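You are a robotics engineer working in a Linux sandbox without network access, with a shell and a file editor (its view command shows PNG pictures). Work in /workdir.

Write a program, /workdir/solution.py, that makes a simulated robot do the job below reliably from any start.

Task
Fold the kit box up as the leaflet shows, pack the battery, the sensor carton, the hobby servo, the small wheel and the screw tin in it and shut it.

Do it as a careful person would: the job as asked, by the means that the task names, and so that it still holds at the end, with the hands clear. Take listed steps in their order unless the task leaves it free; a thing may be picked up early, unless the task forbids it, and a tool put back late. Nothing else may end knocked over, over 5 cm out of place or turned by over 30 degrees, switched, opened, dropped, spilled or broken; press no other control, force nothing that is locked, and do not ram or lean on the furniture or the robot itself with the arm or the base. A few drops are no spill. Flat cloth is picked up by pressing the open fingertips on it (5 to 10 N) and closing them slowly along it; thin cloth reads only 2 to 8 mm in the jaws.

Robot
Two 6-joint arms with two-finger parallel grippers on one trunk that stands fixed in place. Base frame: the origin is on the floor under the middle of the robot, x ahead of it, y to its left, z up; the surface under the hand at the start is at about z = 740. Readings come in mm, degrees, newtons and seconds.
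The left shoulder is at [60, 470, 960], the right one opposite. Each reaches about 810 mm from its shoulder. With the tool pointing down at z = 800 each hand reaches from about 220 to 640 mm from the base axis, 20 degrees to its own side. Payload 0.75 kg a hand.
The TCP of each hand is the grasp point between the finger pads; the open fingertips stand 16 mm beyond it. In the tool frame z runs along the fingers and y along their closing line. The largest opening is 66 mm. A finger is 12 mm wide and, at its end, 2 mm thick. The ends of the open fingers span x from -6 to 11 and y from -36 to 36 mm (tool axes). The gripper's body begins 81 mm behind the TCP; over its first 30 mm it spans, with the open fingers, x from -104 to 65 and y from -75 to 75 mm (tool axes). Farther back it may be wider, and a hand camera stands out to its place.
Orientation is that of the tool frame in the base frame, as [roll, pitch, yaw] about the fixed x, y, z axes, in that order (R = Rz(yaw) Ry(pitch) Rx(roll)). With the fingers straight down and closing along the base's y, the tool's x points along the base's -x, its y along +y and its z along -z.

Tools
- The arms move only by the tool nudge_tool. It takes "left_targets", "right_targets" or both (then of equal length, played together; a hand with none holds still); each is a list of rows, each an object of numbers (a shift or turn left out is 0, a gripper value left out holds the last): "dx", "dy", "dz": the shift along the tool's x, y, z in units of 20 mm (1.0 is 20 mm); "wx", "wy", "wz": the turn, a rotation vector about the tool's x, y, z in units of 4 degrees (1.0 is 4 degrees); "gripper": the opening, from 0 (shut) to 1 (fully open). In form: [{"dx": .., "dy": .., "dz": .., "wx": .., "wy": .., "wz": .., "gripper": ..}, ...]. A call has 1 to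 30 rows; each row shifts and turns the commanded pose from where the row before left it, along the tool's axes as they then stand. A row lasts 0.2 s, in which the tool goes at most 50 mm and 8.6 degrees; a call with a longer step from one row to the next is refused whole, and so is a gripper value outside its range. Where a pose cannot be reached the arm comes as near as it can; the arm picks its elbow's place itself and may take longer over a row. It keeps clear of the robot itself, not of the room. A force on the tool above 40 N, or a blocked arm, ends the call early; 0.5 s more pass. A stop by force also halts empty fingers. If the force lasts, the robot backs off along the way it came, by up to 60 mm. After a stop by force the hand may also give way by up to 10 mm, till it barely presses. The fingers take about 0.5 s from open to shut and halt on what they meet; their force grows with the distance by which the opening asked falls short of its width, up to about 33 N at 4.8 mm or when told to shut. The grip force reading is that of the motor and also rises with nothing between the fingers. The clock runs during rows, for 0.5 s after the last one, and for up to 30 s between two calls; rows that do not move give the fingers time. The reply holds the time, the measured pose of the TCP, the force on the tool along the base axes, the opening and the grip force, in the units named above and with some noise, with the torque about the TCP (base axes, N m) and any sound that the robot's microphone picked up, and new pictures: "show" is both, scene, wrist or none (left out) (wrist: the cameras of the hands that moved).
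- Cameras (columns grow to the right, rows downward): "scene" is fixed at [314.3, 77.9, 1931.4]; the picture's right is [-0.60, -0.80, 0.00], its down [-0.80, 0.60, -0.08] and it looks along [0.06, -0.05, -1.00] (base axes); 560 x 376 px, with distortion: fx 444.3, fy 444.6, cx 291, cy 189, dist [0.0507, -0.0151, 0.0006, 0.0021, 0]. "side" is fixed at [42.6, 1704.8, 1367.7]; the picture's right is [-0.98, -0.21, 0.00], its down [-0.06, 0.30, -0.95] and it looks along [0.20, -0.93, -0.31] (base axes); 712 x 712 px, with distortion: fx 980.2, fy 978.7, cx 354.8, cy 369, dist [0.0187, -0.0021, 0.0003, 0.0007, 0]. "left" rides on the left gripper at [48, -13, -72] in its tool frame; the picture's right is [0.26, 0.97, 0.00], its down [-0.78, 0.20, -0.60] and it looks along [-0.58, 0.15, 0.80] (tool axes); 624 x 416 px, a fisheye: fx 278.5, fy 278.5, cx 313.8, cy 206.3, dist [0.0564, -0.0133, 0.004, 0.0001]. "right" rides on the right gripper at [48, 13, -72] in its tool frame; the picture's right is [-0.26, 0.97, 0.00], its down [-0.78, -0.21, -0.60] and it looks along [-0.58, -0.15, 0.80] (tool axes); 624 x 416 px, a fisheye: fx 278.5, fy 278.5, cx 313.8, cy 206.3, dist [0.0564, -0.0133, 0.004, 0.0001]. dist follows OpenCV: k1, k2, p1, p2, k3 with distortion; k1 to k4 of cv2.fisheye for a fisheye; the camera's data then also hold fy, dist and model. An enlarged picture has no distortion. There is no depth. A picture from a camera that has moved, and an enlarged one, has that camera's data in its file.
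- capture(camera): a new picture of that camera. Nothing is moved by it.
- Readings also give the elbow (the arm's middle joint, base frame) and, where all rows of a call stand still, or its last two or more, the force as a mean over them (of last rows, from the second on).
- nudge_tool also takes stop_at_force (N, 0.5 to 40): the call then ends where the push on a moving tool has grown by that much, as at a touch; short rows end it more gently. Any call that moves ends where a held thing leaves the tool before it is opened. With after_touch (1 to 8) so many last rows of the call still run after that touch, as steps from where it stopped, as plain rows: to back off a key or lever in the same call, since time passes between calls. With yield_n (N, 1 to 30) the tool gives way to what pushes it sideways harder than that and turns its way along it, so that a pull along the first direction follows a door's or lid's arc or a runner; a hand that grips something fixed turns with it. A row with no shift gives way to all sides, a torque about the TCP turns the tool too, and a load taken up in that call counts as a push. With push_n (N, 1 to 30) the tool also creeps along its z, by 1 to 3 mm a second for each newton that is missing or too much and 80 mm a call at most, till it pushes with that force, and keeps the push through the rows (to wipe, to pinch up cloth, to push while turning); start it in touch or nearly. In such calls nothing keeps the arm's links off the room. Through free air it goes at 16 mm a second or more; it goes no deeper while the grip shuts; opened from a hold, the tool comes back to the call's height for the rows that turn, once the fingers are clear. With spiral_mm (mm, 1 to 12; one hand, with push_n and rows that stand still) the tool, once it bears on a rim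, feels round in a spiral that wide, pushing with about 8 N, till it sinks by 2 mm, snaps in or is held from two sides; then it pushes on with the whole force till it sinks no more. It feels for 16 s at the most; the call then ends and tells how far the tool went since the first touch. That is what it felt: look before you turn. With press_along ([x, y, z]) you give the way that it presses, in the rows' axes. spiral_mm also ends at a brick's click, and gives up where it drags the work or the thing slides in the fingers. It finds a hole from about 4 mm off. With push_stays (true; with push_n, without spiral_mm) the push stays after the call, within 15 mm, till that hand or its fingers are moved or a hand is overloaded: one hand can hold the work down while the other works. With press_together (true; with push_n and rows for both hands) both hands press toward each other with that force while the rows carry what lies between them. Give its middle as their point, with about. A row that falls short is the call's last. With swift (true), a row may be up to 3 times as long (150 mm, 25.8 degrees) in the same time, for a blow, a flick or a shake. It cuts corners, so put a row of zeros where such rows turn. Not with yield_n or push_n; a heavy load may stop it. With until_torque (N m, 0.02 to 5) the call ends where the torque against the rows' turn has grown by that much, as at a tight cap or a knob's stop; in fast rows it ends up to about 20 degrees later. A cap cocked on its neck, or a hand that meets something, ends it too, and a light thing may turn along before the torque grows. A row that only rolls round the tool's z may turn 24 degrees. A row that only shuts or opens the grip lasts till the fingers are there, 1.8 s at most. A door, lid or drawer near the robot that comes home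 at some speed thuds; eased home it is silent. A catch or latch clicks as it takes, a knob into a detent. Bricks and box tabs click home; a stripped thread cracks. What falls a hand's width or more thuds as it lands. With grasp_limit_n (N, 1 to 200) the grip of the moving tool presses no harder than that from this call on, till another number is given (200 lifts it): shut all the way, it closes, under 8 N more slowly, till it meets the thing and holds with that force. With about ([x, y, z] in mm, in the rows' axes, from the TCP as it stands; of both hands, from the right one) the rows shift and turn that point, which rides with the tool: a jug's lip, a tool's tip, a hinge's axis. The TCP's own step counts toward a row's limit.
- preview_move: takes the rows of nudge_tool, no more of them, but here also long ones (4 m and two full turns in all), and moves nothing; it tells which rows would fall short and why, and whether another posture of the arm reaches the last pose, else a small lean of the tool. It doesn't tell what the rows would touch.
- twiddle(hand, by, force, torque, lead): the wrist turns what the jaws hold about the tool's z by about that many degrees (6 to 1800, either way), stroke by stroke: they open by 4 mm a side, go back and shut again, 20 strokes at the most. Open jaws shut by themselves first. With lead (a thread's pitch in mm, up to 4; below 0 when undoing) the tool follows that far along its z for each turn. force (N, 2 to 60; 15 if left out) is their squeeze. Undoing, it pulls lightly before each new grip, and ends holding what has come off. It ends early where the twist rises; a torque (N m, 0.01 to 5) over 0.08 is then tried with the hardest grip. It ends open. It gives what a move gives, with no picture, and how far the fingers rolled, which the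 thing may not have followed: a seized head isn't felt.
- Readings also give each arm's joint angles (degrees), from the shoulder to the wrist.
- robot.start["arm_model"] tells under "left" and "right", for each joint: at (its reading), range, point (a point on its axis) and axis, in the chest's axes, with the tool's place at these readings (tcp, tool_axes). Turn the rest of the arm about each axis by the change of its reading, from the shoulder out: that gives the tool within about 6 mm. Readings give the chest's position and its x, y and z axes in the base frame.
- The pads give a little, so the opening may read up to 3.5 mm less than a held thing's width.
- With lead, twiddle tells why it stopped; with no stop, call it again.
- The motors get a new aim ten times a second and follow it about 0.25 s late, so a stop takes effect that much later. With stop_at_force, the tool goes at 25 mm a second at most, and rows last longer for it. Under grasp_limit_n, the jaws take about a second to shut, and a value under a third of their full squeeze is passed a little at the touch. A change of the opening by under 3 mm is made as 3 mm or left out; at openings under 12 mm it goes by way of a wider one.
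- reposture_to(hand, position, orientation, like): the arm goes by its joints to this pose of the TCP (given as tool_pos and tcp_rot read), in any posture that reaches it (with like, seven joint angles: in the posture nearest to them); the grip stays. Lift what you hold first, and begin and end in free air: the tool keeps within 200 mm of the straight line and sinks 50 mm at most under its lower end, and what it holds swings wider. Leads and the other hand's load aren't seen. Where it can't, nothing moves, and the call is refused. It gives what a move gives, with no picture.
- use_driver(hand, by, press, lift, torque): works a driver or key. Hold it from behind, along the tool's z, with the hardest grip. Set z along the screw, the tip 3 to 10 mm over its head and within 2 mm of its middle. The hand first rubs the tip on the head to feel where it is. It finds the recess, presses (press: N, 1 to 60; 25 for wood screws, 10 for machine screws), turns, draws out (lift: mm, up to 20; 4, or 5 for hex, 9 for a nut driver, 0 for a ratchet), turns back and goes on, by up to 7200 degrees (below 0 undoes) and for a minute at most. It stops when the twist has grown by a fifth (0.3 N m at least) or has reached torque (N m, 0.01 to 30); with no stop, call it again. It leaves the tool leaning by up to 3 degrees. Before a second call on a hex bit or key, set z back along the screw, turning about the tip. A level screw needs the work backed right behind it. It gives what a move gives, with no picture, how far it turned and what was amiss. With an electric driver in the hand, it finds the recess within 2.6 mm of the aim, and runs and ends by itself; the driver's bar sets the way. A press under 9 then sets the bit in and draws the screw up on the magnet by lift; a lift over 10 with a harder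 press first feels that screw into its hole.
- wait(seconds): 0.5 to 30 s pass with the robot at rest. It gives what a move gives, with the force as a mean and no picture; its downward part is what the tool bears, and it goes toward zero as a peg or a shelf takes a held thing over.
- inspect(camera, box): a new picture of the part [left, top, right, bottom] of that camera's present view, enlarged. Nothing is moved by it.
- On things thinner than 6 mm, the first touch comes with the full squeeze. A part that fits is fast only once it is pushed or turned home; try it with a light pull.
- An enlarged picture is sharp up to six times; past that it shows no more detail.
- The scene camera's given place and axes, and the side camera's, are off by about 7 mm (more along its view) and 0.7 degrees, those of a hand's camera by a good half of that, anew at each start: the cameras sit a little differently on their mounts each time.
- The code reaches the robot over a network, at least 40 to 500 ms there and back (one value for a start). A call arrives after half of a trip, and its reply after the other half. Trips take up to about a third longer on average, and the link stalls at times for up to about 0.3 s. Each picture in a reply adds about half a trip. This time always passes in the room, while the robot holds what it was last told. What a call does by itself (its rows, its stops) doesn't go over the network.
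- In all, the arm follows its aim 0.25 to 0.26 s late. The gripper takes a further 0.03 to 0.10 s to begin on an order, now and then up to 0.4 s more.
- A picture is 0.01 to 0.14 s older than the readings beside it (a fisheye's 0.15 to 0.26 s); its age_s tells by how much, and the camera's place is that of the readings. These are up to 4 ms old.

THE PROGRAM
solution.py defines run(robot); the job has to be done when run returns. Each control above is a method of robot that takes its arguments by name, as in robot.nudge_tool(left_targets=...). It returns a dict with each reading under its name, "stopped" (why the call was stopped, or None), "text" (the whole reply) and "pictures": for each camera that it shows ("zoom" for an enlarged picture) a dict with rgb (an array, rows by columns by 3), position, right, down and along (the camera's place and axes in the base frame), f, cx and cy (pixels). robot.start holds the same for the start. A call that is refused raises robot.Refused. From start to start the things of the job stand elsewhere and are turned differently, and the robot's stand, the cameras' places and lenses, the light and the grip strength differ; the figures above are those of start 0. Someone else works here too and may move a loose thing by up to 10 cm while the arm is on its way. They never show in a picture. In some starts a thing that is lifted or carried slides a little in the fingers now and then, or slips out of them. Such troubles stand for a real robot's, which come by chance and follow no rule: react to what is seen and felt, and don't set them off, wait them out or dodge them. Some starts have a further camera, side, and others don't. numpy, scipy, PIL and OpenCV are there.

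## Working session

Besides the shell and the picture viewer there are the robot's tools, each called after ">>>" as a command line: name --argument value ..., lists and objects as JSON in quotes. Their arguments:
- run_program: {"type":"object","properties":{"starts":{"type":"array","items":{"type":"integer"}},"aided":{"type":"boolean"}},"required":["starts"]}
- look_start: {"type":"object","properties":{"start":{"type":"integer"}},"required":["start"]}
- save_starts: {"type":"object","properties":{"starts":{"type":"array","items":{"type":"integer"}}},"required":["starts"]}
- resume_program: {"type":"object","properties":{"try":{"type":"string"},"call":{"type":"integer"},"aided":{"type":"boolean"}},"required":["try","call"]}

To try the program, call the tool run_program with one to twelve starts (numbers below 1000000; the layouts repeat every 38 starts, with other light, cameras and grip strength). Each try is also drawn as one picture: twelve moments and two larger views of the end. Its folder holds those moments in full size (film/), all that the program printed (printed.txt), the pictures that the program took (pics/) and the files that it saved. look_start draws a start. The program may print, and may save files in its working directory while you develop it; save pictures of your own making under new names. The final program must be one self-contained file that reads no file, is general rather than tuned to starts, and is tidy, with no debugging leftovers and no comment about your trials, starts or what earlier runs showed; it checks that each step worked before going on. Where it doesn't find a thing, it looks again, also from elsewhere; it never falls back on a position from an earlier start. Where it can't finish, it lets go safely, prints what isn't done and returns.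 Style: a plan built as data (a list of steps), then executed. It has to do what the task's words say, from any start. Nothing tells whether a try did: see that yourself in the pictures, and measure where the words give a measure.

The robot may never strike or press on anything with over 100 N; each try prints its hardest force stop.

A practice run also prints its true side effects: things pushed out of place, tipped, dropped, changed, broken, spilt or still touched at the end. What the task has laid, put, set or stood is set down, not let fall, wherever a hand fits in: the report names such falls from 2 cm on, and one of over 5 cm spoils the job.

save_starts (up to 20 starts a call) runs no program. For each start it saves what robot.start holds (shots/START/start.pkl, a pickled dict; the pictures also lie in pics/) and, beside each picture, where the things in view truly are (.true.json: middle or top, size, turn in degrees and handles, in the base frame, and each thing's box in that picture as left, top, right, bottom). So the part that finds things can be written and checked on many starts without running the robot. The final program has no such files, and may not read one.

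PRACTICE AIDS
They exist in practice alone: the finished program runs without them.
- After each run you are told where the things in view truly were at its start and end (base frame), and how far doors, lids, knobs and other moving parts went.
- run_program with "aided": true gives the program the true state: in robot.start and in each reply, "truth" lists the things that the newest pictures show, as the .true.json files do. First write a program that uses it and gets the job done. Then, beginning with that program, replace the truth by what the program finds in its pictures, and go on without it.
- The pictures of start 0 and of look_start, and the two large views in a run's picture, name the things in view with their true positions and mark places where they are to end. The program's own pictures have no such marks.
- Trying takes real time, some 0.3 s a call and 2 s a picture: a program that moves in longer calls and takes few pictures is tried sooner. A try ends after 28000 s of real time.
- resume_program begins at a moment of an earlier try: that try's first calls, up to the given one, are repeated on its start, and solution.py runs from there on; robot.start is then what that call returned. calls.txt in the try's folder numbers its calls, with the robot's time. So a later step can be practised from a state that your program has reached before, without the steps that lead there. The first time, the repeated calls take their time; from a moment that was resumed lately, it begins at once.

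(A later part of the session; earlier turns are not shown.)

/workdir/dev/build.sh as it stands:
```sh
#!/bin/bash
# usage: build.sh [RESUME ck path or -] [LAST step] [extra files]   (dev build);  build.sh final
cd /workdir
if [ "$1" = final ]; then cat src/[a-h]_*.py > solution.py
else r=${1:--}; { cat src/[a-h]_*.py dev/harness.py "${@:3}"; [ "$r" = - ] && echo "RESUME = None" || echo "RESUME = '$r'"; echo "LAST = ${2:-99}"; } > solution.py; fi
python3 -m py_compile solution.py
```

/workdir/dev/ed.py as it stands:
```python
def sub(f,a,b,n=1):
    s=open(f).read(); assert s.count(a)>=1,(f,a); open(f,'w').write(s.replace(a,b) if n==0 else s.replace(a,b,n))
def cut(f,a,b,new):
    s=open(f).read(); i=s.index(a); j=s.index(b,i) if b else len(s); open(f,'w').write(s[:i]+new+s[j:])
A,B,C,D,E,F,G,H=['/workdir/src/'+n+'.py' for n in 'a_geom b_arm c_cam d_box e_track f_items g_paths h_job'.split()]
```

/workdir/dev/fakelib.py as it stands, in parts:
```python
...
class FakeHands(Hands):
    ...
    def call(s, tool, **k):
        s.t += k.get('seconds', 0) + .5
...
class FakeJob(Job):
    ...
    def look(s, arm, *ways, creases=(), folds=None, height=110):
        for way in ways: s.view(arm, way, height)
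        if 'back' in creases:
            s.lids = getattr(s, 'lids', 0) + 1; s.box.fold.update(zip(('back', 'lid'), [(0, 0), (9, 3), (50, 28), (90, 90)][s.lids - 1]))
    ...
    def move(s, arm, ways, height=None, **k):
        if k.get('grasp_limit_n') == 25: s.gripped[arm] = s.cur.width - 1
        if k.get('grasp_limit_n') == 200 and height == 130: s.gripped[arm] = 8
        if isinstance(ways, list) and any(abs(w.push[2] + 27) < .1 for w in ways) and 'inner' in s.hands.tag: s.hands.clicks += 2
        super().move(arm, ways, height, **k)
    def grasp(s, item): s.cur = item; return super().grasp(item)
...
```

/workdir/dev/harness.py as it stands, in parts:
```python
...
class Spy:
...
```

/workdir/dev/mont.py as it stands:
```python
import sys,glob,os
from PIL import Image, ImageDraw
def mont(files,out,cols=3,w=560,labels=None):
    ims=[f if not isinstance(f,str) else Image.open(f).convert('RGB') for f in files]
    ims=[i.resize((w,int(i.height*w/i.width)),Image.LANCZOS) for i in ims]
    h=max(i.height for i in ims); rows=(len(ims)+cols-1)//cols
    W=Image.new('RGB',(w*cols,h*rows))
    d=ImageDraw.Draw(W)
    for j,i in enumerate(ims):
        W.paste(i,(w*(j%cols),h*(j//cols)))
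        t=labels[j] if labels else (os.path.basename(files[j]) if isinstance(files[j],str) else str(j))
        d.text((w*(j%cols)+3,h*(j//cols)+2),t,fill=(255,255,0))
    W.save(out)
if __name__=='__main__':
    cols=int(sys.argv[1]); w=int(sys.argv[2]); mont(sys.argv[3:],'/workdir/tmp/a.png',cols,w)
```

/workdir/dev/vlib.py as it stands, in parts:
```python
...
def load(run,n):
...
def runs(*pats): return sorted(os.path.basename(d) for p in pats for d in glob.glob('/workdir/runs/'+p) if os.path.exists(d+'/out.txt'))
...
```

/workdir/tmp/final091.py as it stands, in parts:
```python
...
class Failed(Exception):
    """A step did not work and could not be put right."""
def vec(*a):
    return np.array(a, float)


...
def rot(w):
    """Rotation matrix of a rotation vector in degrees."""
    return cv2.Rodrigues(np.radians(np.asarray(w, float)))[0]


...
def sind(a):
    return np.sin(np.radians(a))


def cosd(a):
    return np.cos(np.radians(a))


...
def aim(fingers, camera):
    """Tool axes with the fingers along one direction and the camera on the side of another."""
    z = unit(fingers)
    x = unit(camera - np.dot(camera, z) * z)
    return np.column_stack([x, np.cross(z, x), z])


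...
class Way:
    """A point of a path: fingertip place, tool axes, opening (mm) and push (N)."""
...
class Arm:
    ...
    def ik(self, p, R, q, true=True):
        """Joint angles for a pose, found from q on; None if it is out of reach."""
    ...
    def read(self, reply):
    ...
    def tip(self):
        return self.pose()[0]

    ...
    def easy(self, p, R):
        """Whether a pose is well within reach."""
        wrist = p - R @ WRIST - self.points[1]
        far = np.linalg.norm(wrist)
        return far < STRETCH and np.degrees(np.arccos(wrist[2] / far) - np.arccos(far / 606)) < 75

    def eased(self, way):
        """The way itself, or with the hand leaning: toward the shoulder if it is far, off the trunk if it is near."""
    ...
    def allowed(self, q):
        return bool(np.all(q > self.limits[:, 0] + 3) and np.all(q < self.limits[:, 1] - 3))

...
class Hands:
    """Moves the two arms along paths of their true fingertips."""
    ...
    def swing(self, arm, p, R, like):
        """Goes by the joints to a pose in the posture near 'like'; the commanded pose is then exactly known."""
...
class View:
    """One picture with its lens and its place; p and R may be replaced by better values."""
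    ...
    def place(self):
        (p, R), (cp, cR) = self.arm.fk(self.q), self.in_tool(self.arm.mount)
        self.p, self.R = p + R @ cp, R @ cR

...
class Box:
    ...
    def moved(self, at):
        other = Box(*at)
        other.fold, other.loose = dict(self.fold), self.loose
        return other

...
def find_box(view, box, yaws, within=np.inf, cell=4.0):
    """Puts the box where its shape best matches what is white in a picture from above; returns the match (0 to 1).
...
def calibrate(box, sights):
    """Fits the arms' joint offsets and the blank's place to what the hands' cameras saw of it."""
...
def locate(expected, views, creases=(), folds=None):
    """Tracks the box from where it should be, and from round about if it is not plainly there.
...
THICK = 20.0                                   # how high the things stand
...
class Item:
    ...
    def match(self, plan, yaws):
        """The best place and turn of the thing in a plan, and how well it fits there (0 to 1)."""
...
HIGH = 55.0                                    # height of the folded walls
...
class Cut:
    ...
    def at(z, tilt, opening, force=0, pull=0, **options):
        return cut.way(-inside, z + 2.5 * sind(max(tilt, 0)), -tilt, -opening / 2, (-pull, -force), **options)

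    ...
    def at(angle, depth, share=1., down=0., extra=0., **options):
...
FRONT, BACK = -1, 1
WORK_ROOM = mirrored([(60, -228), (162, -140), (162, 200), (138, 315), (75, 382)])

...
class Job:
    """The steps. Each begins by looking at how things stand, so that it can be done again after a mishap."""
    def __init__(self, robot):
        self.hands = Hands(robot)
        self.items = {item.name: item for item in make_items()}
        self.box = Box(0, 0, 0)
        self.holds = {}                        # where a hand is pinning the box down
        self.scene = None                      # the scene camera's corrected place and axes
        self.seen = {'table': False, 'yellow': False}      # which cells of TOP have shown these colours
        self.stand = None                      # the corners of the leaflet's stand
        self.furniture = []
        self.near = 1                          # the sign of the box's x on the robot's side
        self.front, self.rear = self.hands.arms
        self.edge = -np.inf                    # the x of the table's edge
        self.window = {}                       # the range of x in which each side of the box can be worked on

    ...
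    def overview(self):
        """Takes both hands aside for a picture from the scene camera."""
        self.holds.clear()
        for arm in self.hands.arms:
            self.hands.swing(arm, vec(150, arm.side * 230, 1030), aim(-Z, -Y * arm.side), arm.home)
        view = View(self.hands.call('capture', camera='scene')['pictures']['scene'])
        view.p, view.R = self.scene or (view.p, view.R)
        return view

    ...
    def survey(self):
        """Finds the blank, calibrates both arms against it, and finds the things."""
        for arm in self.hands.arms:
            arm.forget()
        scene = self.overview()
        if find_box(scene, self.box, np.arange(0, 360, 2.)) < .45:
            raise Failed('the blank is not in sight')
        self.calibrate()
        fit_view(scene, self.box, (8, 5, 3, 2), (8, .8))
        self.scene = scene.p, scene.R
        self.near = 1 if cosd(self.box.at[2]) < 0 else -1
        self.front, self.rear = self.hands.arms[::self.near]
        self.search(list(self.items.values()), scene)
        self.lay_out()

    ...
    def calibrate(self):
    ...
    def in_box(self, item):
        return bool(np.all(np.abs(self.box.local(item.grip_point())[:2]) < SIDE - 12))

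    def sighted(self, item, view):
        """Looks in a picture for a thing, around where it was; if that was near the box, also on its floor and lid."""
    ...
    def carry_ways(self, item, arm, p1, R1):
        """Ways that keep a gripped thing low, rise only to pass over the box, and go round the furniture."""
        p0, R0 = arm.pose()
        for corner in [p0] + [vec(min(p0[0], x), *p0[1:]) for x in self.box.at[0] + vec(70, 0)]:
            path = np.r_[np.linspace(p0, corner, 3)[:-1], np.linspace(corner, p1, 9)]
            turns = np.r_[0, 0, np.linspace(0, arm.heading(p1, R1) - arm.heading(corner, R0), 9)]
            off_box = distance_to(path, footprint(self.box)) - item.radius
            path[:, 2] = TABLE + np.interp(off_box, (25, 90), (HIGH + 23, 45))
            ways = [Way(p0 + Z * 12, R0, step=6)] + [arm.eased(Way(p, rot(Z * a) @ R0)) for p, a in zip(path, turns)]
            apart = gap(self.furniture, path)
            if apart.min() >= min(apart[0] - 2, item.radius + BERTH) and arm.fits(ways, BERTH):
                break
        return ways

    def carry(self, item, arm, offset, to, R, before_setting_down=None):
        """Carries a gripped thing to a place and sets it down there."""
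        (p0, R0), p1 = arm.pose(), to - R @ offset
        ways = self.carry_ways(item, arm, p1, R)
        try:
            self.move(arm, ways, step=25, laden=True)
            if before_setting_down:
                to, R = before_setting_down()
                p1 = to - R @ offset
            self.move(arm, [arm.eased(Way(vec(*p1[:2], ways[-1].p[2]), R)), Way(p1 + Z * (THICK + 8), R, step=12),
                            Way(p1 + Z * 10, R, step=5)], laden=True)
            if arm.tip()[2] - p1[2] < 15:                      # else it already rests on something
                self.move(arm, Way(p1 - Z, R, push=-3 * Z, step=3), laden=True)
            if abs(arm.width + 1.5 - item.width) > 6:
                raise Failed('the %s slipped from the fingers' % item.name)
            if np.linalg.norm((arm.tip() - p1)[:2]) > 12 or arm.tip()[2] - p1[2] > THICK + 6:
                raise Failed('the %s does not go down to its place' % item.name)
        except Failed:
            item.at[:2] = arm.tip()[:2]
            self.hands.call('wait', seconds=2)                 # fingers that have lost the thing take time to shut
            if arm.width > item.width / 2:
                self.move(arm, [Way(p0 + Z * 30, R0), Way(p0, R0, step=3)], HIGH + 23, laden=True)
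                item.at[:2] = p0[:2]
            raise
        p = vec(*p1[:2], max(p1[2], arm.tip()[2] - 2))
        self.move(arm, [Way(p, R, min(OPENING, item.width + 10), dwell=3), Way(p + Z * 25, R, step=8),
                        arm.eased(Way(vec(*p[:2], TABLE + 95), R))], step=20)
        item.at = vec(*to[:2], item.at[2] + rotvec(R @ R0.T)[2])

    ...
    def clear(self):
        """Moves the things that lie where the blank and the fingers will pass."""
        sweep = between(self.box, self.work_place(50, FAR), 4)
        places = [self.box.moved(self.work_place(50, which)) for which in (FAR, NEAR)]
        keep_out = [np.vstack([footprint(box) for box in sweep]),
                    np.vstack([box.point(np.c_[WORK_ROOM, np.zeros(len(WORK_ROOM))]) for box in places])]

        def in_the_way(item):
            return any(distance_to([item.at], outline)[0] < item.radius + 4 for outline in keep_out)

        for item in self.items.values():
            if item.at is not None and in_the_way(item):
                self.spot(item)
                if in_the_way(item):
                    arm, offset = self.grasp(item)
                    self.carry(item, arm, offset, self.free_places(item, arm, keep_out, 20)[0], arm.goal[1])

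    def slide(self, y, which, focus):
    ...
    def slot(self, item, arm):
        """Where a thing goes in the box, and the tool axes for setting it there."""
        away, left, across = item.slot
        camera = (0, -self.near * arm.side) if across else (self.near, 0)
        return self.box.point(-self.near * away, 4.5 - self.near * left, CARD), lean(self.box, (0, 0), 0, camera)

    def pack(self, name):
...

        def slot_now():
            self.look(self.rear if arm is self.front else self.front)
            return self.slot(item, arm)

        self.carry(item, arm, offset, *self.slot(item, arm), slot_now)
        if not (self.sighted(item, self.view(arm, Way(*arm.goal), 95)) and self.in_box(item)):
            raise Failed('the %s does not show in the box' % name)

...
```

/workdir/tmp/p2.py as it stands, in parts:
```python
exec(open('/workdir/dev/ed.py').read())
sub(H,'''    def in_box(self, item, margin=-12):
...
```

View /workdir/tmp/a.png

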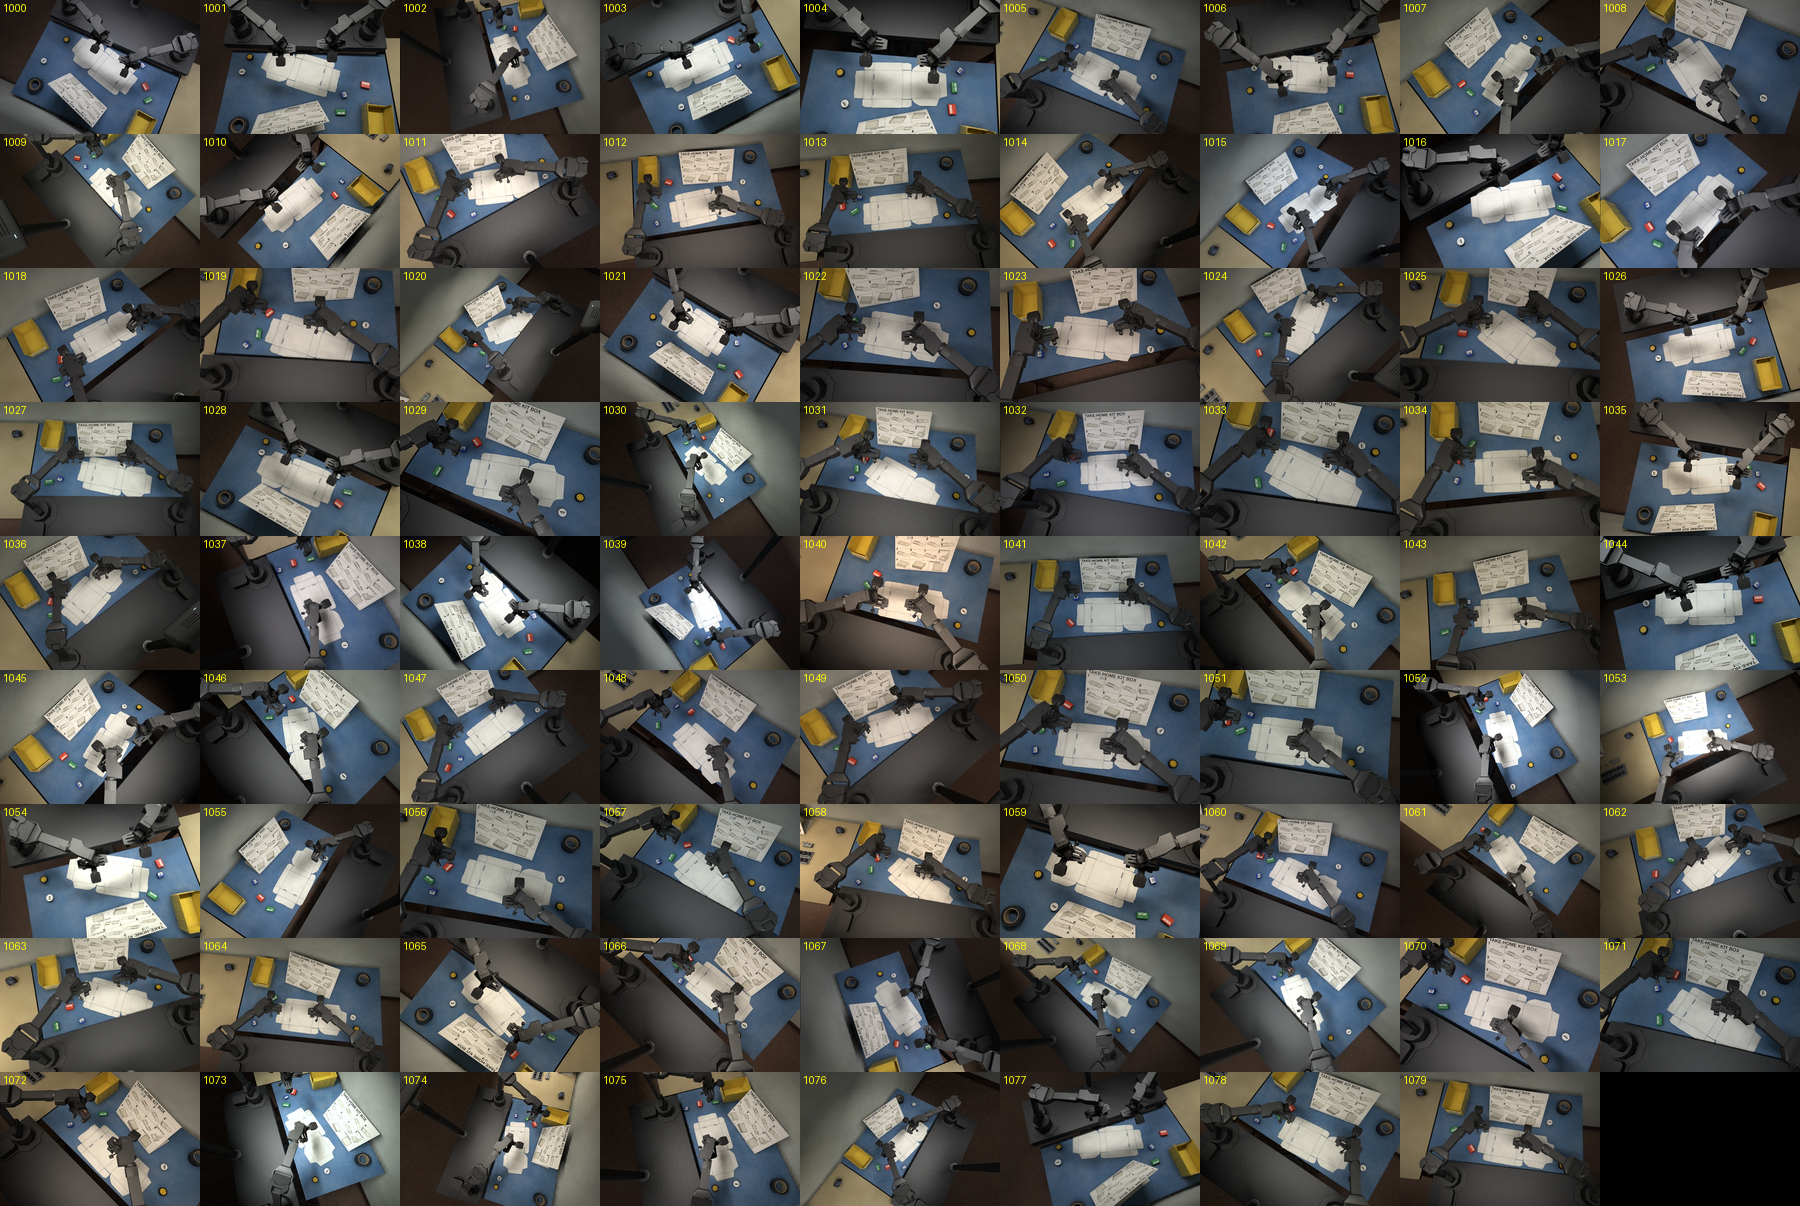

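```bash
cd /workdir/runs/091_start222/pics; python3 /workdir/dev/mont.py 3 620 324_right.png 325_right.png 333_scene.png 335_right.png 336_right.png 340_right.png
```

```text
(no output)
```

View /workdir/tmp/a.png

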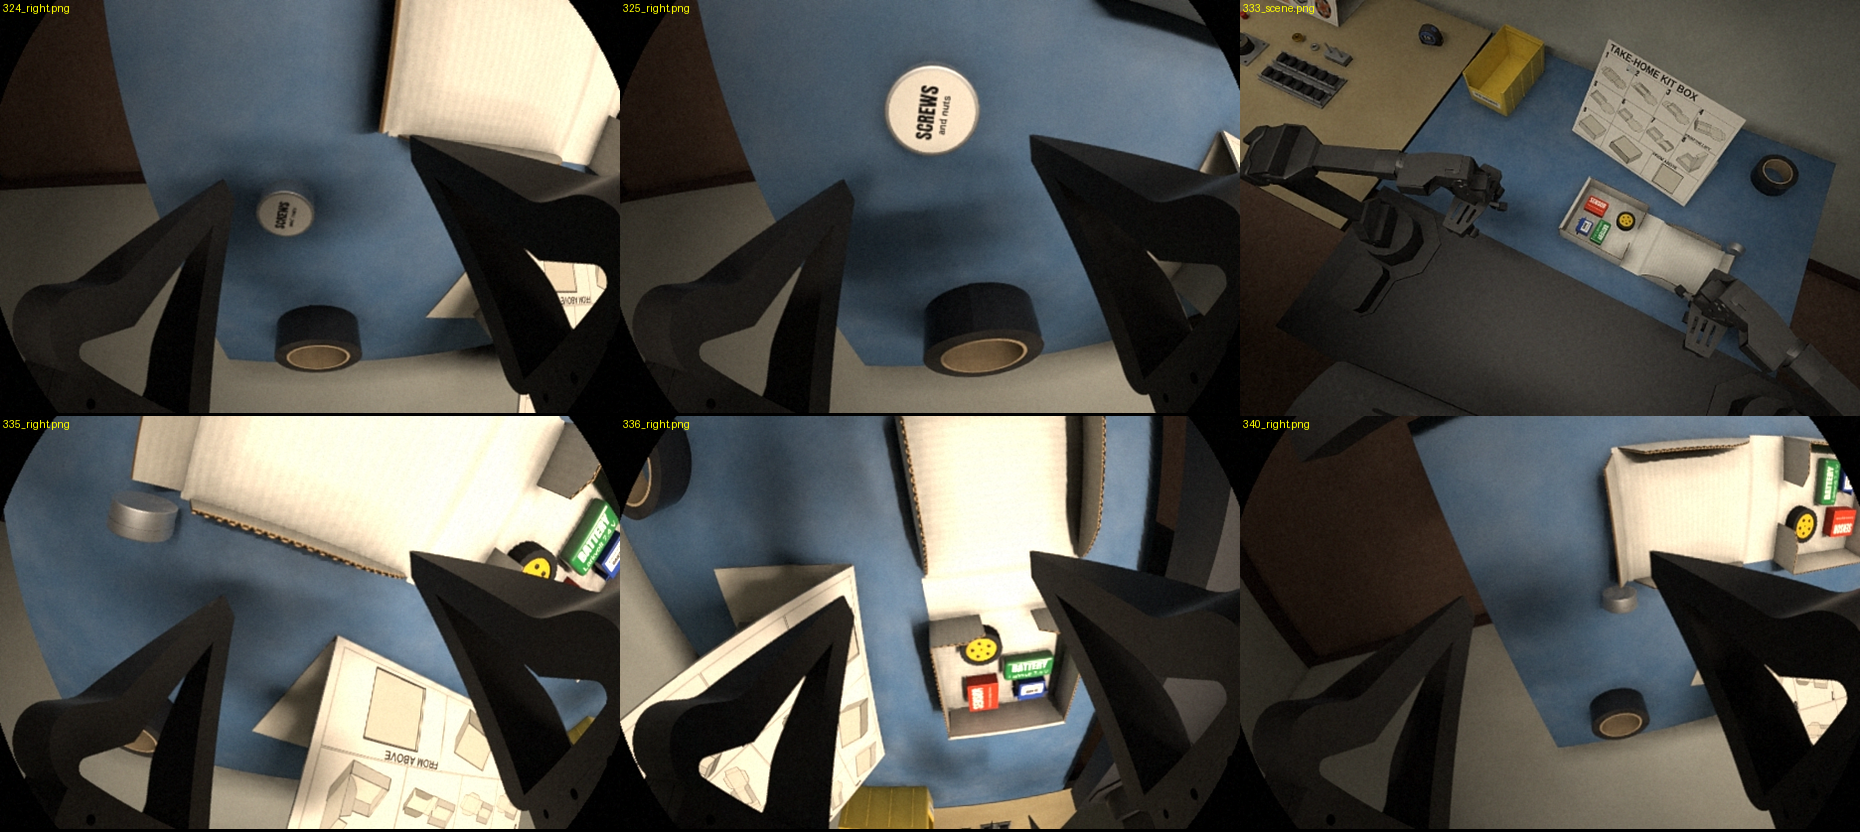

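```bash
cd /workdir; cat src/g_paths.py | head -120; grep -n "def rake_ways" -A14 src/g_paths.py
```

```text
# ---------------------------------------------------------------- paths that fold card
# A crease keeps about 0.6 of the angle at which it was held, so each is bent well past its goal.

LID = LID_END - END - WALL
HIGH = 55.0                                    # height of the folded walls
KEEPS = .6


def polar(r, angle):
    return r * vec(cosd(angle), sind(angle))


def lean(box, toward, angle, camera):
    """Tool axes of a hand that leans toward one side of the box with its camera on another."""
    return box.R @ aim(-Z * cosd(angle) - vec(*toward, 0) * sind(angle), vec(*camera, 0))


def finger_reach(R, sign, toward, height=None):
    """How far a finger stands out from its tip's inner edge in a direction: at the tip, or at a height over it."""
    edges = np.array([(x, sign * y, 0) for x in (4.9, -4.9) for y in (0, 2.5)]) @ R.T
    if height is not None:
        slopes = np.array([(x, sign * y, -1) for x in (.21, -.35) for y in (.09, .42)]) @ R.T
        edges = edges + slopes * ((height - edges[:, 2]) / slopes[:, 2])[:, None]
    return (edges @ toward).max()


def touching(p, R, force=0, **options):
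    """The way at which the lowest corner of the shut fingertips lies on a level face at p."""
    return Way(p + R[:, 0] * 4.85 * np.clip(R[2, 0] / .2, -1, 1), R, 0, -Z * force, **options)


def moment(length, angle, rest=0):
    """What a crease of this length takes to bend, N mm."""
    return length * max(1.05, .67 + .0065 * angle) * np.clip((angle - rest) / (10 + .7 * rest), 0, 1)


class Cut:
    """The upright plane across a crease that lies on the table; u points outward, the fingers close along it."""

    def __init__(self, box, at, out, camera, pitch=0):
        self.origin, self.u, self.camera = box.point(*at, 0), box.R @ vec(*out, 0), box.R @ vec(*camera, 0)
        self.upright = aim(-Z * cosd(pitch) - self.camera * sind(pitch), self.camera)
        self.corner = 4.85 * np.tan(np.radians(pitch))

    def v(self, u, z):
        return self.u * u + Z * z

    def R(self, tilt):
        return rot(np.cross(Z, self.u) * tilt) @ self.upright

    def way(self, u, z, tilt, half, push=(0, 0), **options):
        """The hand leans outward by tilt; the point (u, z) lies outward of the fingertips' middle by half."""
        R = self.R(tilt)
        p = self.origin + self.v(u - half * cosd(tilt), z + half * sind(tilt)) - R[:, 2] * self.corner
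        return Way(p, R, push=self.v(*push), **options)

    def over(self, u, z=105, back=20):
        """A way from which the hand looks along the crease."""
        return Way(self.origin + self.v(u, z) + self.camera * back, self.upright)

    def finger(self, arm, side):
        """Where the outer (1) or the inner (-1) fingertip is, as (u, z)."""
        p, R = arm.pose()
        p = p + R[:, 1] * np.sign(R[:, 1] @ self.u) * side * arm.width / 2 + R[:, 2] * self.corner - self.origin
        return vec(p @ self.u, p[2])

    def bent(self, arm):
        """The angle of a panel that lies against the outer finger."""
        u, z = self.finger(arm, 1) + (1.5, -CARD / 2)
        return np.degrees(np.arctan2(z, u) + np.arcsin(CARD / 2 / np.hypot(u, z)))


def pinch_ways(cut, width, rest, turn, landed=8.5):
    """One fingertip pins the card inside the crease, the other grips the panel's cut edge and swings it up."""
    inside, rise, wide = 8.5, width * sind(rest), min(OPENING, width + 15)

    def at(z, tilt, opening, force=0, pull=0, **options):
        return cut.way(-inside, z + 2.5 * sind(max(tilt, 0)), -tilt, -opening / 2, (-pull, -force), **options)

    def span(tilt):
        return landed * cosd(tilt) + np.sqrt(width ** 2 - (rise + landed * sind(tilt)) ** 2)

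    land = [at(12 + rise, -2, wide, grip=wide), at(5, -2, wide, step=4), at(CARD, -2, wide, 24, step=1)]
    swing = [at(CARD, -2, span(0), 29, 4, grip=span(0) - 13, step=3, dwell=4), at(CARD, 4, span(4) - 1, 29, 4, step=4),
             at(CARD, turn, span(turn) - 3, 27, 6, step=7, dwell=5), at(CARD, turn, span(turn) - 3, 12, 3, dwell=1),
             at(CARD + 2, turn * .8, wide, grip=wide, step=5), at(10, turn / 2, wide, step=8), at(45, 0, wide)]
    return land, swing


def bend_ways(cut, width, length, rest, most, press, drag):
    """The outer finger pushes a raised panel over by its edge, then by its face; and the way back.

    It also drags along the crease, by a share of its push, lest the box turn about the hand that pins it."""
    def way(q, push=(0, 0), **options):
        way = cut.way(*q, 4, OPENING / 2, push, **options)
        way.push += cut.camera * drag * min(0, push[0])
        return way

    def at(angle, depth, share=1., down=0., extra=0., **options):
        under, M = vec(0, CARD / 2) + polar(CARD / 2, angle - 90), moment(length, angle, rest)
        if angle <= 90:
            inward = max(M / width, np.interp(angle, (35, 60), (6, 0)))
            q = under + polar(width, angle) - (0, depth)
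            push = vec(-inward, max(0, M / width - inward * sind(angle)) * cosd(angle) - down)
        else:
            q = under + polar(width - depth, angle)
            push = (polar(1, angle + 90) - polar(min(.5, (angle - 90) / 100), angle)) * M / (width - depth)
        return way(q, push * share + polar(extra, angle + 90), **options)

    depth = min(14, width * sind(rest) - 1)
    u, z = polar(width, min(rest, 90)) - (0, depth)
    bend = [way((u + 7, z + depth + 15), grip=OPENING), way((u + 7, z + 3), step=10), way((u + 6, z), step=3),
            at(rest, depth, step=2.5, dwell=1)]
    for angle in np.linspace(rest, most, int((most - rest) / 7) + 2)[1:]:
        bend.append(at(angle, np.interp(angle, (55, 90), (depth, 14)),
                       down=np.interp(angle, (45, 65), (0, 4 * (depth < 13))), step=8))
    if press:
        bend.append(at(most + 1, 14, extra=press, step=.25))
303:def rake_ways(p, to, R):
304-    """The shut fingertips press on the top of a thing; and draw it along, the hand coming upright as it goes."""
305-    along, upright = unit(to - p), aim(-Z, R[:, 0])
306-    turn = rotvec(upright @ R.T)
307-    land = [touching(p + along * 20 + Z * 45, R), touching(p + Z * 20, R, step=10), touching(p + Z * 6, R, step=6),
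308-            touching(p, R, 9, step=1.5, dwell=1)]
309-    drag = [touching(p + (to - p) * t - Z / 2, rot(turn * t) @ R, 9, step=10) for t in (.04, .35, .7, 1)]
310-    for way in drag:
311-        way.push = way.push + 4 * along
312-    return land, drag + [touching(to + Z * 3, upright, step=1), touching(to + Z * 45, upright, step=12)]
```

```bash
cd /workdir; nproc; cat > tmp/push1.py <<'EOF'
exec(open('/workdir/dev/vlib.py').read())
from multiprocessing import Pool
rng=np.random.default_rng(0)
def one(a):
    run,n,kind,d=a
    box,v,T,true=load(run,n); box.loose=[]
    b0,s0,_=locate(box,[v])
    out=[]
    for dd in d:
        b,s,_=locate(box.moved(box.at+dd),[v]); out.append((s,np.linalg.norm((b.at-b0.at)[:2])))
    return run,n,kind,s0,np.linalg.norm(b0.at[:2]-box.at[:2]),out
jobs=[]
for run in runs('085_*')[:6]:
    on=False
    for l in open(f'/workdir/runs/{run}/out.txt'):
        if '== 16' in l: on=True
        if '== 20' in l: on=False
        m=re.match(r'(\d+)  (sight.* in |look)',l)
        if on and m: jobs.append((run,int(m[1]),m[2][:4],[vec(rng.normal()*10,y,rng.normal()*3) for y in (rng.uniform(45,110),-rng.uniform(45,110))]))
print(len(jobs))
with Pool(2) as p: R=p.map(one,jobs)
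for kind in ('look','sigh'):
    r=[x for x in R if x[2]==kind]
    print(kind,'true share',np.sort([x[3] for x in r]).round(2).tolist()); print(' moved',np.sort([x[4] for x in r])[-5:])
    o=np.array([y for x in r for y in x[5]])
    print(' found',(o[:,1]<8).sum(),'of',len(o),'wrong shares',np.sort(o[o[:,1]>=8,0]).round(2).tolist())
EOF
OMP_NUM_THREADS=1 timeout 570 python3 tmp/push1.py
```

```text
2
72
look true share [0.7, 0.72, 0.73, 0.73, 0.73, 0.74, 0.74, 0.75, 0.75, 0.75, 0.75, 0.75, 0.76, 0.76, 0.76, 0.77, 0.77, 0.77, 0.77, 0.77, 0.78, 0.78, 0.78, 0.78, 0.79, 0.79, 0.79, 0.79, 0.79, 0.8, 0.8, 0.81, 0.81, 0.81, 0.82, 0.83, 0.83, 0.84, 0.84, 0.85, 0.86, 0.86, 0.87, 0.89, 0.9, 0.9, 0.91, 0.91]
 moved [2.2 2.2 2.7 4.1 4.4]
 found 60 of 96 wrong shares [0.04, 0.04, 0.04, 0.05, 0.05, 0.06, 0.06, 0.06, 0.06, 0.07, 0.12, 0.17, 0.21, 0.21, 0.22, 0.23, 0.23, 0.23, 0.23, 0.24, 0.24, 0.28, 0.29, 0.32, 0.33, 0.33, 0.34, 0.34, 0.35, 0.35, 0.36, 0.37, 0.37, 0.38, 0.39, 0.4]
sigh true share [0.49, 0.54, 0.58, 0.58, 0.58, 0.6, 0.63, 0.63, 0.64, 0.64, 0.65, 0.71, 0.73, 0.79, 0.8, 0.81, 0.84, 0.84, 0.84, 0.86, 0.86, 0.89, 0.91, 0.91]
 moved [3.4 3.6 4.6 4.7 5.3]
 found 11 of 48 wrong shares [0.09, 0.09, 0.09, 0.1, 0.12, 0.12, 0.12, 0.13, 0.14, 0.14, 0.14, 0.14, 0.15, 0.15, 0.16, 0.18, 0.18, 0.18, 0.19, 0.19, 0.2, 0.2, 0.21, 0.22, 0.22, 0.23, 0.24, 0.24, 0.24, 0.26, 0.29, 0.3, 0.32, 0.33, 0.35, 0.36, 0.36]
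```

```bash
cd /workdir; cat > tmp/p3.py <<'EOF'
exec(open('/workdir/dev/ed.py').read())
# carrying
sub(H,'''WORK_ROOM =''','''CROSSING = HIGH + 38                           # clears the walls even with a thing that has slid in the fingers
WORK_ROOM =''')
sub(H,'''(25, 90), (HIGH + 23, 45))''','''(25, 90), (CROSSING, 45))''')
sub(H,'''            self.move(arm, [arm.eased(Way(vec(*p1[:2], ways[-1].p[2]), R)), Way(p1 + Z * (THICK + 8), R, step=12),
                            Way(p1 + Z * 10, R, step=5)], laden=True)
            if arm.tip()[2] - p1[2] < 15:                      # else it already rests on something
                self.move(arm, Way(p1 - Z, R, push=-3 * Z, step=3), laden=True)
''','''            self.move(arm, arm.eased(Way(vec(*p1[:2], ways[-1].p[2]), R)), laden=True)
            self.set_down(arm, p1, R)
''')
sub(H,'''                self.move(arm, [Way(p0 + Z * 30, R0), Way(p0, R0, step=3)], HIGH + 23, laden=True)
''','''                self.move(arm, arm.eased(Way(p0 + Z * 40, R0)), CROSSING, laden=True)
                self.set_down(arm, p0, R0)
''')
sub(H,'''    def carry(self, item''','''    def set_down(self, arm, p, R):
        """Lowers the hand in stages to a point, or until what it holds rests on something."""
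        for ways in ([Way(p + Z * 34, R, step=12), Way(p + Z * 18, R, step=6)], [Way(p + Z * 8, R, step=5)],
                     [Way(p - Z, R, push=-3 * Z, step=3)]):
            self.move(arm, ways, laden=True)
            if arm.tip()[2] - ways[-1].p[2] > 5:
                return

    def carry(self, item''')
sub(H,'''        def slot_now():
            self.look(self.rear if arm is self.front else self.front)
            return self.slot(item, arm)

        self.carry(item, arm, offset, *self.slot(item, arm), slot_now)
        if not (self.sighted(item, self.view(arm, Way(*arm.goal), 95)) and self.in_box(item)):
''','''        watcher = self.rear if arm is self.front else self.front

        def slot_now():
            self.look(watcher)
            return self.slot(item, arm)

        self.carry(item, arm, offset, *self.slot(item, arm), slot_now)
        self.look(watcher)
        if not (self.sighted(item, self.view(arm, Way(*arm.goal), 95)) and self.in_box(item)):
''')
sub(H,'''        arm, offset = self.grasp(item)

        watcher =''','''        arm, offset = self.grasp(item)
        watcher =''')
# lookout
sub(H,'''        self.seen = {''','''        self.lookout = None                    # the hand that stands in for the scene camera if that shows nothing
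        self.seen = {''')
sub(H,'''        """Takes both hands aside for a picture from the scene camera."""''','''        """Takes both hands aside for a picture from the scene camera, or from a hand that is then held high."""''')
sub(H,'''arm.home)
        view = View(self.hands.call('capture', camera='scene')''','''arm.home)
        if self.lookout:
            return self.view(self.lookout, Way(vec(270, self.lookout.side * 60, 1120), aim(-Z, -X)))
        view = View(self.hands.call('capture', camera='scene')''')
sub(H,'''        scene = self.overview()
        if find_box(scene, self.box, np.arange(0, 360, 2.)) < .45:
            raise Failed('the blank is not in sight')
        self.calibrate()
''','''        for self.lookout in (None, *self.hands.arms):
            scene = self.overview()
            if find_box(scene, self.box, np.arange(0, 360, 2.)) > .45:
                break
        else:
            raise Failed('the blank is not in sight')
        self.calibrate()
        if self.lookout:
            scene.place()
''')
EOF
python3 tmp/p3.py; cat dev/fakelib.py | head -80; cat dev/fake.py | head -60
```

```text
# kinematic check of the whole plan on the 38 layouts: reach, joint limits, gaps between the hands, hands vs items
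exec(open('/workdir/dev/off.py').read())
for f in sorted(glob.glob('/workdir/src/[g-h]_*.py')): exec(open(f).read())
src = open('/workdir/dev/fold2.py').read(); exec(src[:src.index('class Cut')])
import traceback
def links(arm, q):
    p, R, P, A = arm.chain(q); return np.vstack([P[2] + np.outer(np.linspace(0, 1, 8), P[4] - P[2])]), p, R
class FakeHands(Hands):
    def __init__(s, robot): super().__init__(robot); s.worst = {}; s.tag = ''; s.t = 0; s.job = None
    def note(s, key, v, lim):
        if v < lim:
            k = (s.tag, key); s.worst[k] = min(s.worst.get(k, 1e9), v)
            if os.environ.get('V'): print('   ', s.tag, key, int(v), *[(a.name[0], s.job.box.local(a.tip()).astype(int), (a.pose()[1][:, 0] @ s.job.box.R).round(1)) for a in s.arms])
    def body(s, arm):
        return room([BODY], *arm.fk(arm.q + arm.lead(arm.q, np.zeros(6), arm.push), False), 0)
    def call(s, tool, **k):
        s.t += k.get('seconds', 0) + .5
    def swing(s, arm, p, R, like):
        q = arm.ik(p, R, like)
        if q is None or not arm.allowed(q): raise Failed('swing')
        arm.q = q; arm.goal = p, R; arm.push = np.zeros(3); s.t += 3
    def play(s, tracks, **k):
        n = max(map(len, tracks.values())); s.t += n * .2 + .9 * np.ceil(n / 30)
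        for i in range(n):
            for arm, tr in tracks.items():
                arm.q, arm.grip, arm.push = tr[min(i, len(tr) - 1)]; arm.width = arm.grip
                if arm.grip == 0 and s.job.gripped.get(arm): arm.width = s.job.gripped[arm]
                elif arm.grip and i == n - 1: s.job.gripped.pop(arm, None)
                s.note(arm.name + ' q5', arm.q[4], 12); s.note(arm.name + ' q3', arm.q[2], 18); s.note('body', s.body(arm), 3); s.note('room', room(arm.furniture[1:], *arm.pose(), arm.grip), 10)
            if i % 2 and i < n - 1: continue
            (fa, pa, Ra), (fb, pb, Rb) = links(s.left, s.left.q), links(s.right, s.right.q)
            if np.linalg.norm(pa - pb) < 450:
                A = hand_points(s.left, pa, Ra, s.left.width); B = hand_points(s.right, pb, Rb, s.right.width)
                s.note('gap', min(hand_gap(s.left, pa, Ra, s.left.width, B), hand_gap(s.right, pb, Rb, s.right.width, A), hand_gap(s.left, pa, Ra, 0, fb, False) - 25, hand_gap(s.right, pb, Rb, 0, fa, False) - 25), 15)
            for arm in tracks:
                p, R = arm.pose()
                if p[2] < TABLE + 26:
                    for it in s.job.items.values():
                        if it.name not in s.tag and 'room' not in s.tag and 'pack' not in s.tag and 'shut' not in s.tag: s.note('item ' + it.name, min(np.linalg.norm((p + e * R[:, 1] * arm.width / 2 - it.at)[:2]) for e in (1, -1)) - it.radius, 10)
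class FakeJob(Job):
    def __init__(s, robot, T):
        super().__init__(robot); s.hands = FakeHands(robot); s.hands.job = s; s.T = T; s.gripped = {}; s.log = []
    def view(s, arm, way=None, height=110):
        if way is not None: s.move(arm, arm.eased(Way(way.p, way.R, OPENING, dwell=1)), height)
    def look(s, arm, *ways, creases=(), folds=None, height=110):
        for way in ways: s.view(arm, way, height)
        if 'back' in creases:
            s.lids = getattr(s, 'lids', 0) + 1; s.box.fold.update(zip(('back', 'lid'), [(0, 0), (9, 3), (50, 28), (90, 90)][s.lids - 1]))
    def gauge_gap(s):
        s.look(s.front, s.vantage(-130, 130, 27, 100), height=80); s.view(s.front, s.vantage(-190, 50, 30), 80)
        return 104 if s.box.fold['lid'] < 80 else 55, vec(-268, 106)
    def survey(s):
        b = s.T['kit box']; s.box.at = vec(*b['centre'][:2], b['yaw'])
        s.near = 1 if cosd(s.box.at[2]) < 0 else -1; s.front, s.rear = s.hands.arms[::s.near]
        v = View(s.hands.robot.start['pictures']['scene']); pl = Plan(v, *TOP, 10., 0); s.stand = find_stand(v)
        t = pl.maps['table'] > .6; y = pl.maps['yellow'] > .6; e = np.flatnonzero(t[:55].sum(1) < 16).max() + 1
        if find_bin(y) is None: y[74:90, 118:130] = True
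        t[:e] = False; t[e:e + 42, 8:-12] = ~y[e:e + 42, 8:-12]; s.seen = {'table': t, 'yellow': y}; s.lay_out(); s.log.append('x %d %d edge %d' % (s.window[FAR][1] - 12, s.window[NEAR][1] - 12, e * 10 - 150))
        for n, it in s.items.items():
            t = s.T[n]; it.at = vec(*t['centre'][:2], t['yaw'] + 90 * (n == 'hobby servo')); it.find = lambda *a, it=it: (it.at.copy(), 1.)
        s.hands.move({arm: arm.route(Way(vec(300, arm.side * 380, 990), aim(-Z, -X), OPENING), 150) for arm in s.hands.arms})
    def free_places(s, item, arm, *k):
        p = super().free_places(item, arm, *k); s.log.append('%s %s->%s' % (item.name.split()[-1], item.at[:2].astype(int), p[0, :2].astype(int))); return p
    def rake(s, item, arm):
        s.log.append('RAKE'); super().rake(item, arm); s.log.append('%s' % item.at[:2].astype(int))
    def slide(s, y, which, focus):
        was = s.box.at.copy(); super().slide(y, which, focus); e = os.environ.get('E')
        if np.any(was != s.box.at):
            s.log.append('S')
            if e: d = vec(*eval(e)); p = s.box.point(0, focus, 0); s.box.at = s.box.at + d; s.box.at[0] += p[0] + d[0] - s.box.point(0, focus, 0)[0]
    def move(s, arm, ways, height=None, **k):
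        if k.get('grasp_limit_n') == 25: s.gripped[arm] = s.cur.width - 1
        if k.get('grasp_limit_n') == 200 and height == 130: s.gripped[arm] = 8
        if isinstance(ways, list) and any(abs(w.push[2] + 27) < .1 for w in ways) and 'inner' in s.hands.tag: s.hands.clicks += 2
        super().move(arm, ways, height, **k)
    def grasp(s, item): s.cur = item; return super().grasp(item)
class R_: Refused = KeyError
exec(open('/workdir/dev/fakelib.py').read())
for i in ([int(a) for a in sys.argv[1:]] or range(38)):
    r = R_(); r.start = pickle.load(open(f'/workdir/shots/{i}/start.pkl', 'rb')); job = FakeJob(r, util.truth(i)); times = []
    try:
        for label, step, *args in PLAN:
            job.hands.tag = label; t = job.hands.t; job.box.loose = []; getattr(job, step.__name__)(*args); times.append(int(job.hands.t - t))
    except Failed as e: print(i, 'FAILED', label, e, [l.lineno for l in traceback.extract_tb(e.__traceback__)])
    print(i, '%ds' % job.hands.t, '; '.join(job.log), '||', '; '.join('%s: %s %.0f' % (*k, v) for k, v in job.hands.worst.items()), flush=True)
    if len(sys.argv) == 2: print(times)
```

```bash
cd /workdir; cat > tmp/lk0.py <<'EOF'
exec(open('/workdir/dev/fakelib.py').read())
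class R_: Refused = KeyError
r=R_(); r.start=pickle.load(open('/workdir/shots/0/start.pkl','rb')); H=Hands(r); arm=H.left
print(arm.limits.T)
for x,z,t in ((270,1120,0),(270,1150,0),(270,1180,0),(250,1120,-10),(300,1150,8),(300,1200,10)):
  for y in (60,120):
    w=Way(vec(x,y,z),aim(vec(sind(t),0,-cosd(t)),-X)); q=arm.ik(w.p,w.R,arm.home)
    print(x,y,z,t,arm.easy(w.p,w.R),None if q is None else (q.round(),arm.allowed(q)))
EOF
python3 tmp/lk0.py
```

```text
[[-175. -104.    2. -175. -105. -175.]
 [ 175.   70.  178.  175.  126.  175.]]
270 60 1120 0 False (array([ 63.,  29.,  32.,   0., 119.,  62.]), True)
270 120 1120 0 True (array([ 59.,  13.,  58.,   0., 109.,  59.]), True)
270 60 1150 0 False None
270 120 1150 0 True (array([ 59.,  16.,  47.,   0., 117.,  59.]), True)
270 60 1180 0 False None
270 120 1180 0 False (array([ 59.,  23.,  29.,   0., 128.,  59.]), False)
250 60 1120 -10 False (array([ 61.,  32.,  27.,  11., 125.,  66.]), False)
250 120 1120 -10 True (array([ 57.,  15.,  56.,   9., 114.,  60.]), True)
300 60 1150 8 False None
300 120 1150 8 True (array([ 59.,  16.,  47.,  -7., 112.,  56.]), True)
300 60 1200 10 False None
300 120 1200 10 False None
```

```bash
cd /workdir; cat > dev/x22.py <<'EOF'

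def run(robot):
    job = Job(Spy(robot)); out = []
    for arm in job.hands.arms:
        job.lookout = None
        for a in job.hands.arms: job.hands.swing(a, vec(150, a.side * 230, 1030), aim(-Z, -Y * a.side), a.home)
        for x, y, z, t, turn in ((270, 120, 1130, 0, 0), (250, 120, 1120, -8, 0), (300, 130, 1120, -8, -15), (300, 130, 1120, -8, 15)):
            try:
                v = job.view(arm, Way(vec(x, arm.side * y, z), aim(vec(sind(t), 0, -cosd(t)), rot(Z * turn * arm.side) @ -X)))
                out.append((arm.name, (x, y, z, t, turn), job.hands.reply['pictures'][arm.name], v.p, v.R, v.hidden.astype('u1')))
            except Failed as e: print(e)
    pickle.dump((out, job.hands.robot.truth), open('lk.pkl', 'wb'))
EOF
dev/build.sh - 99 dev/x22.py
```

```text
(no output)
```

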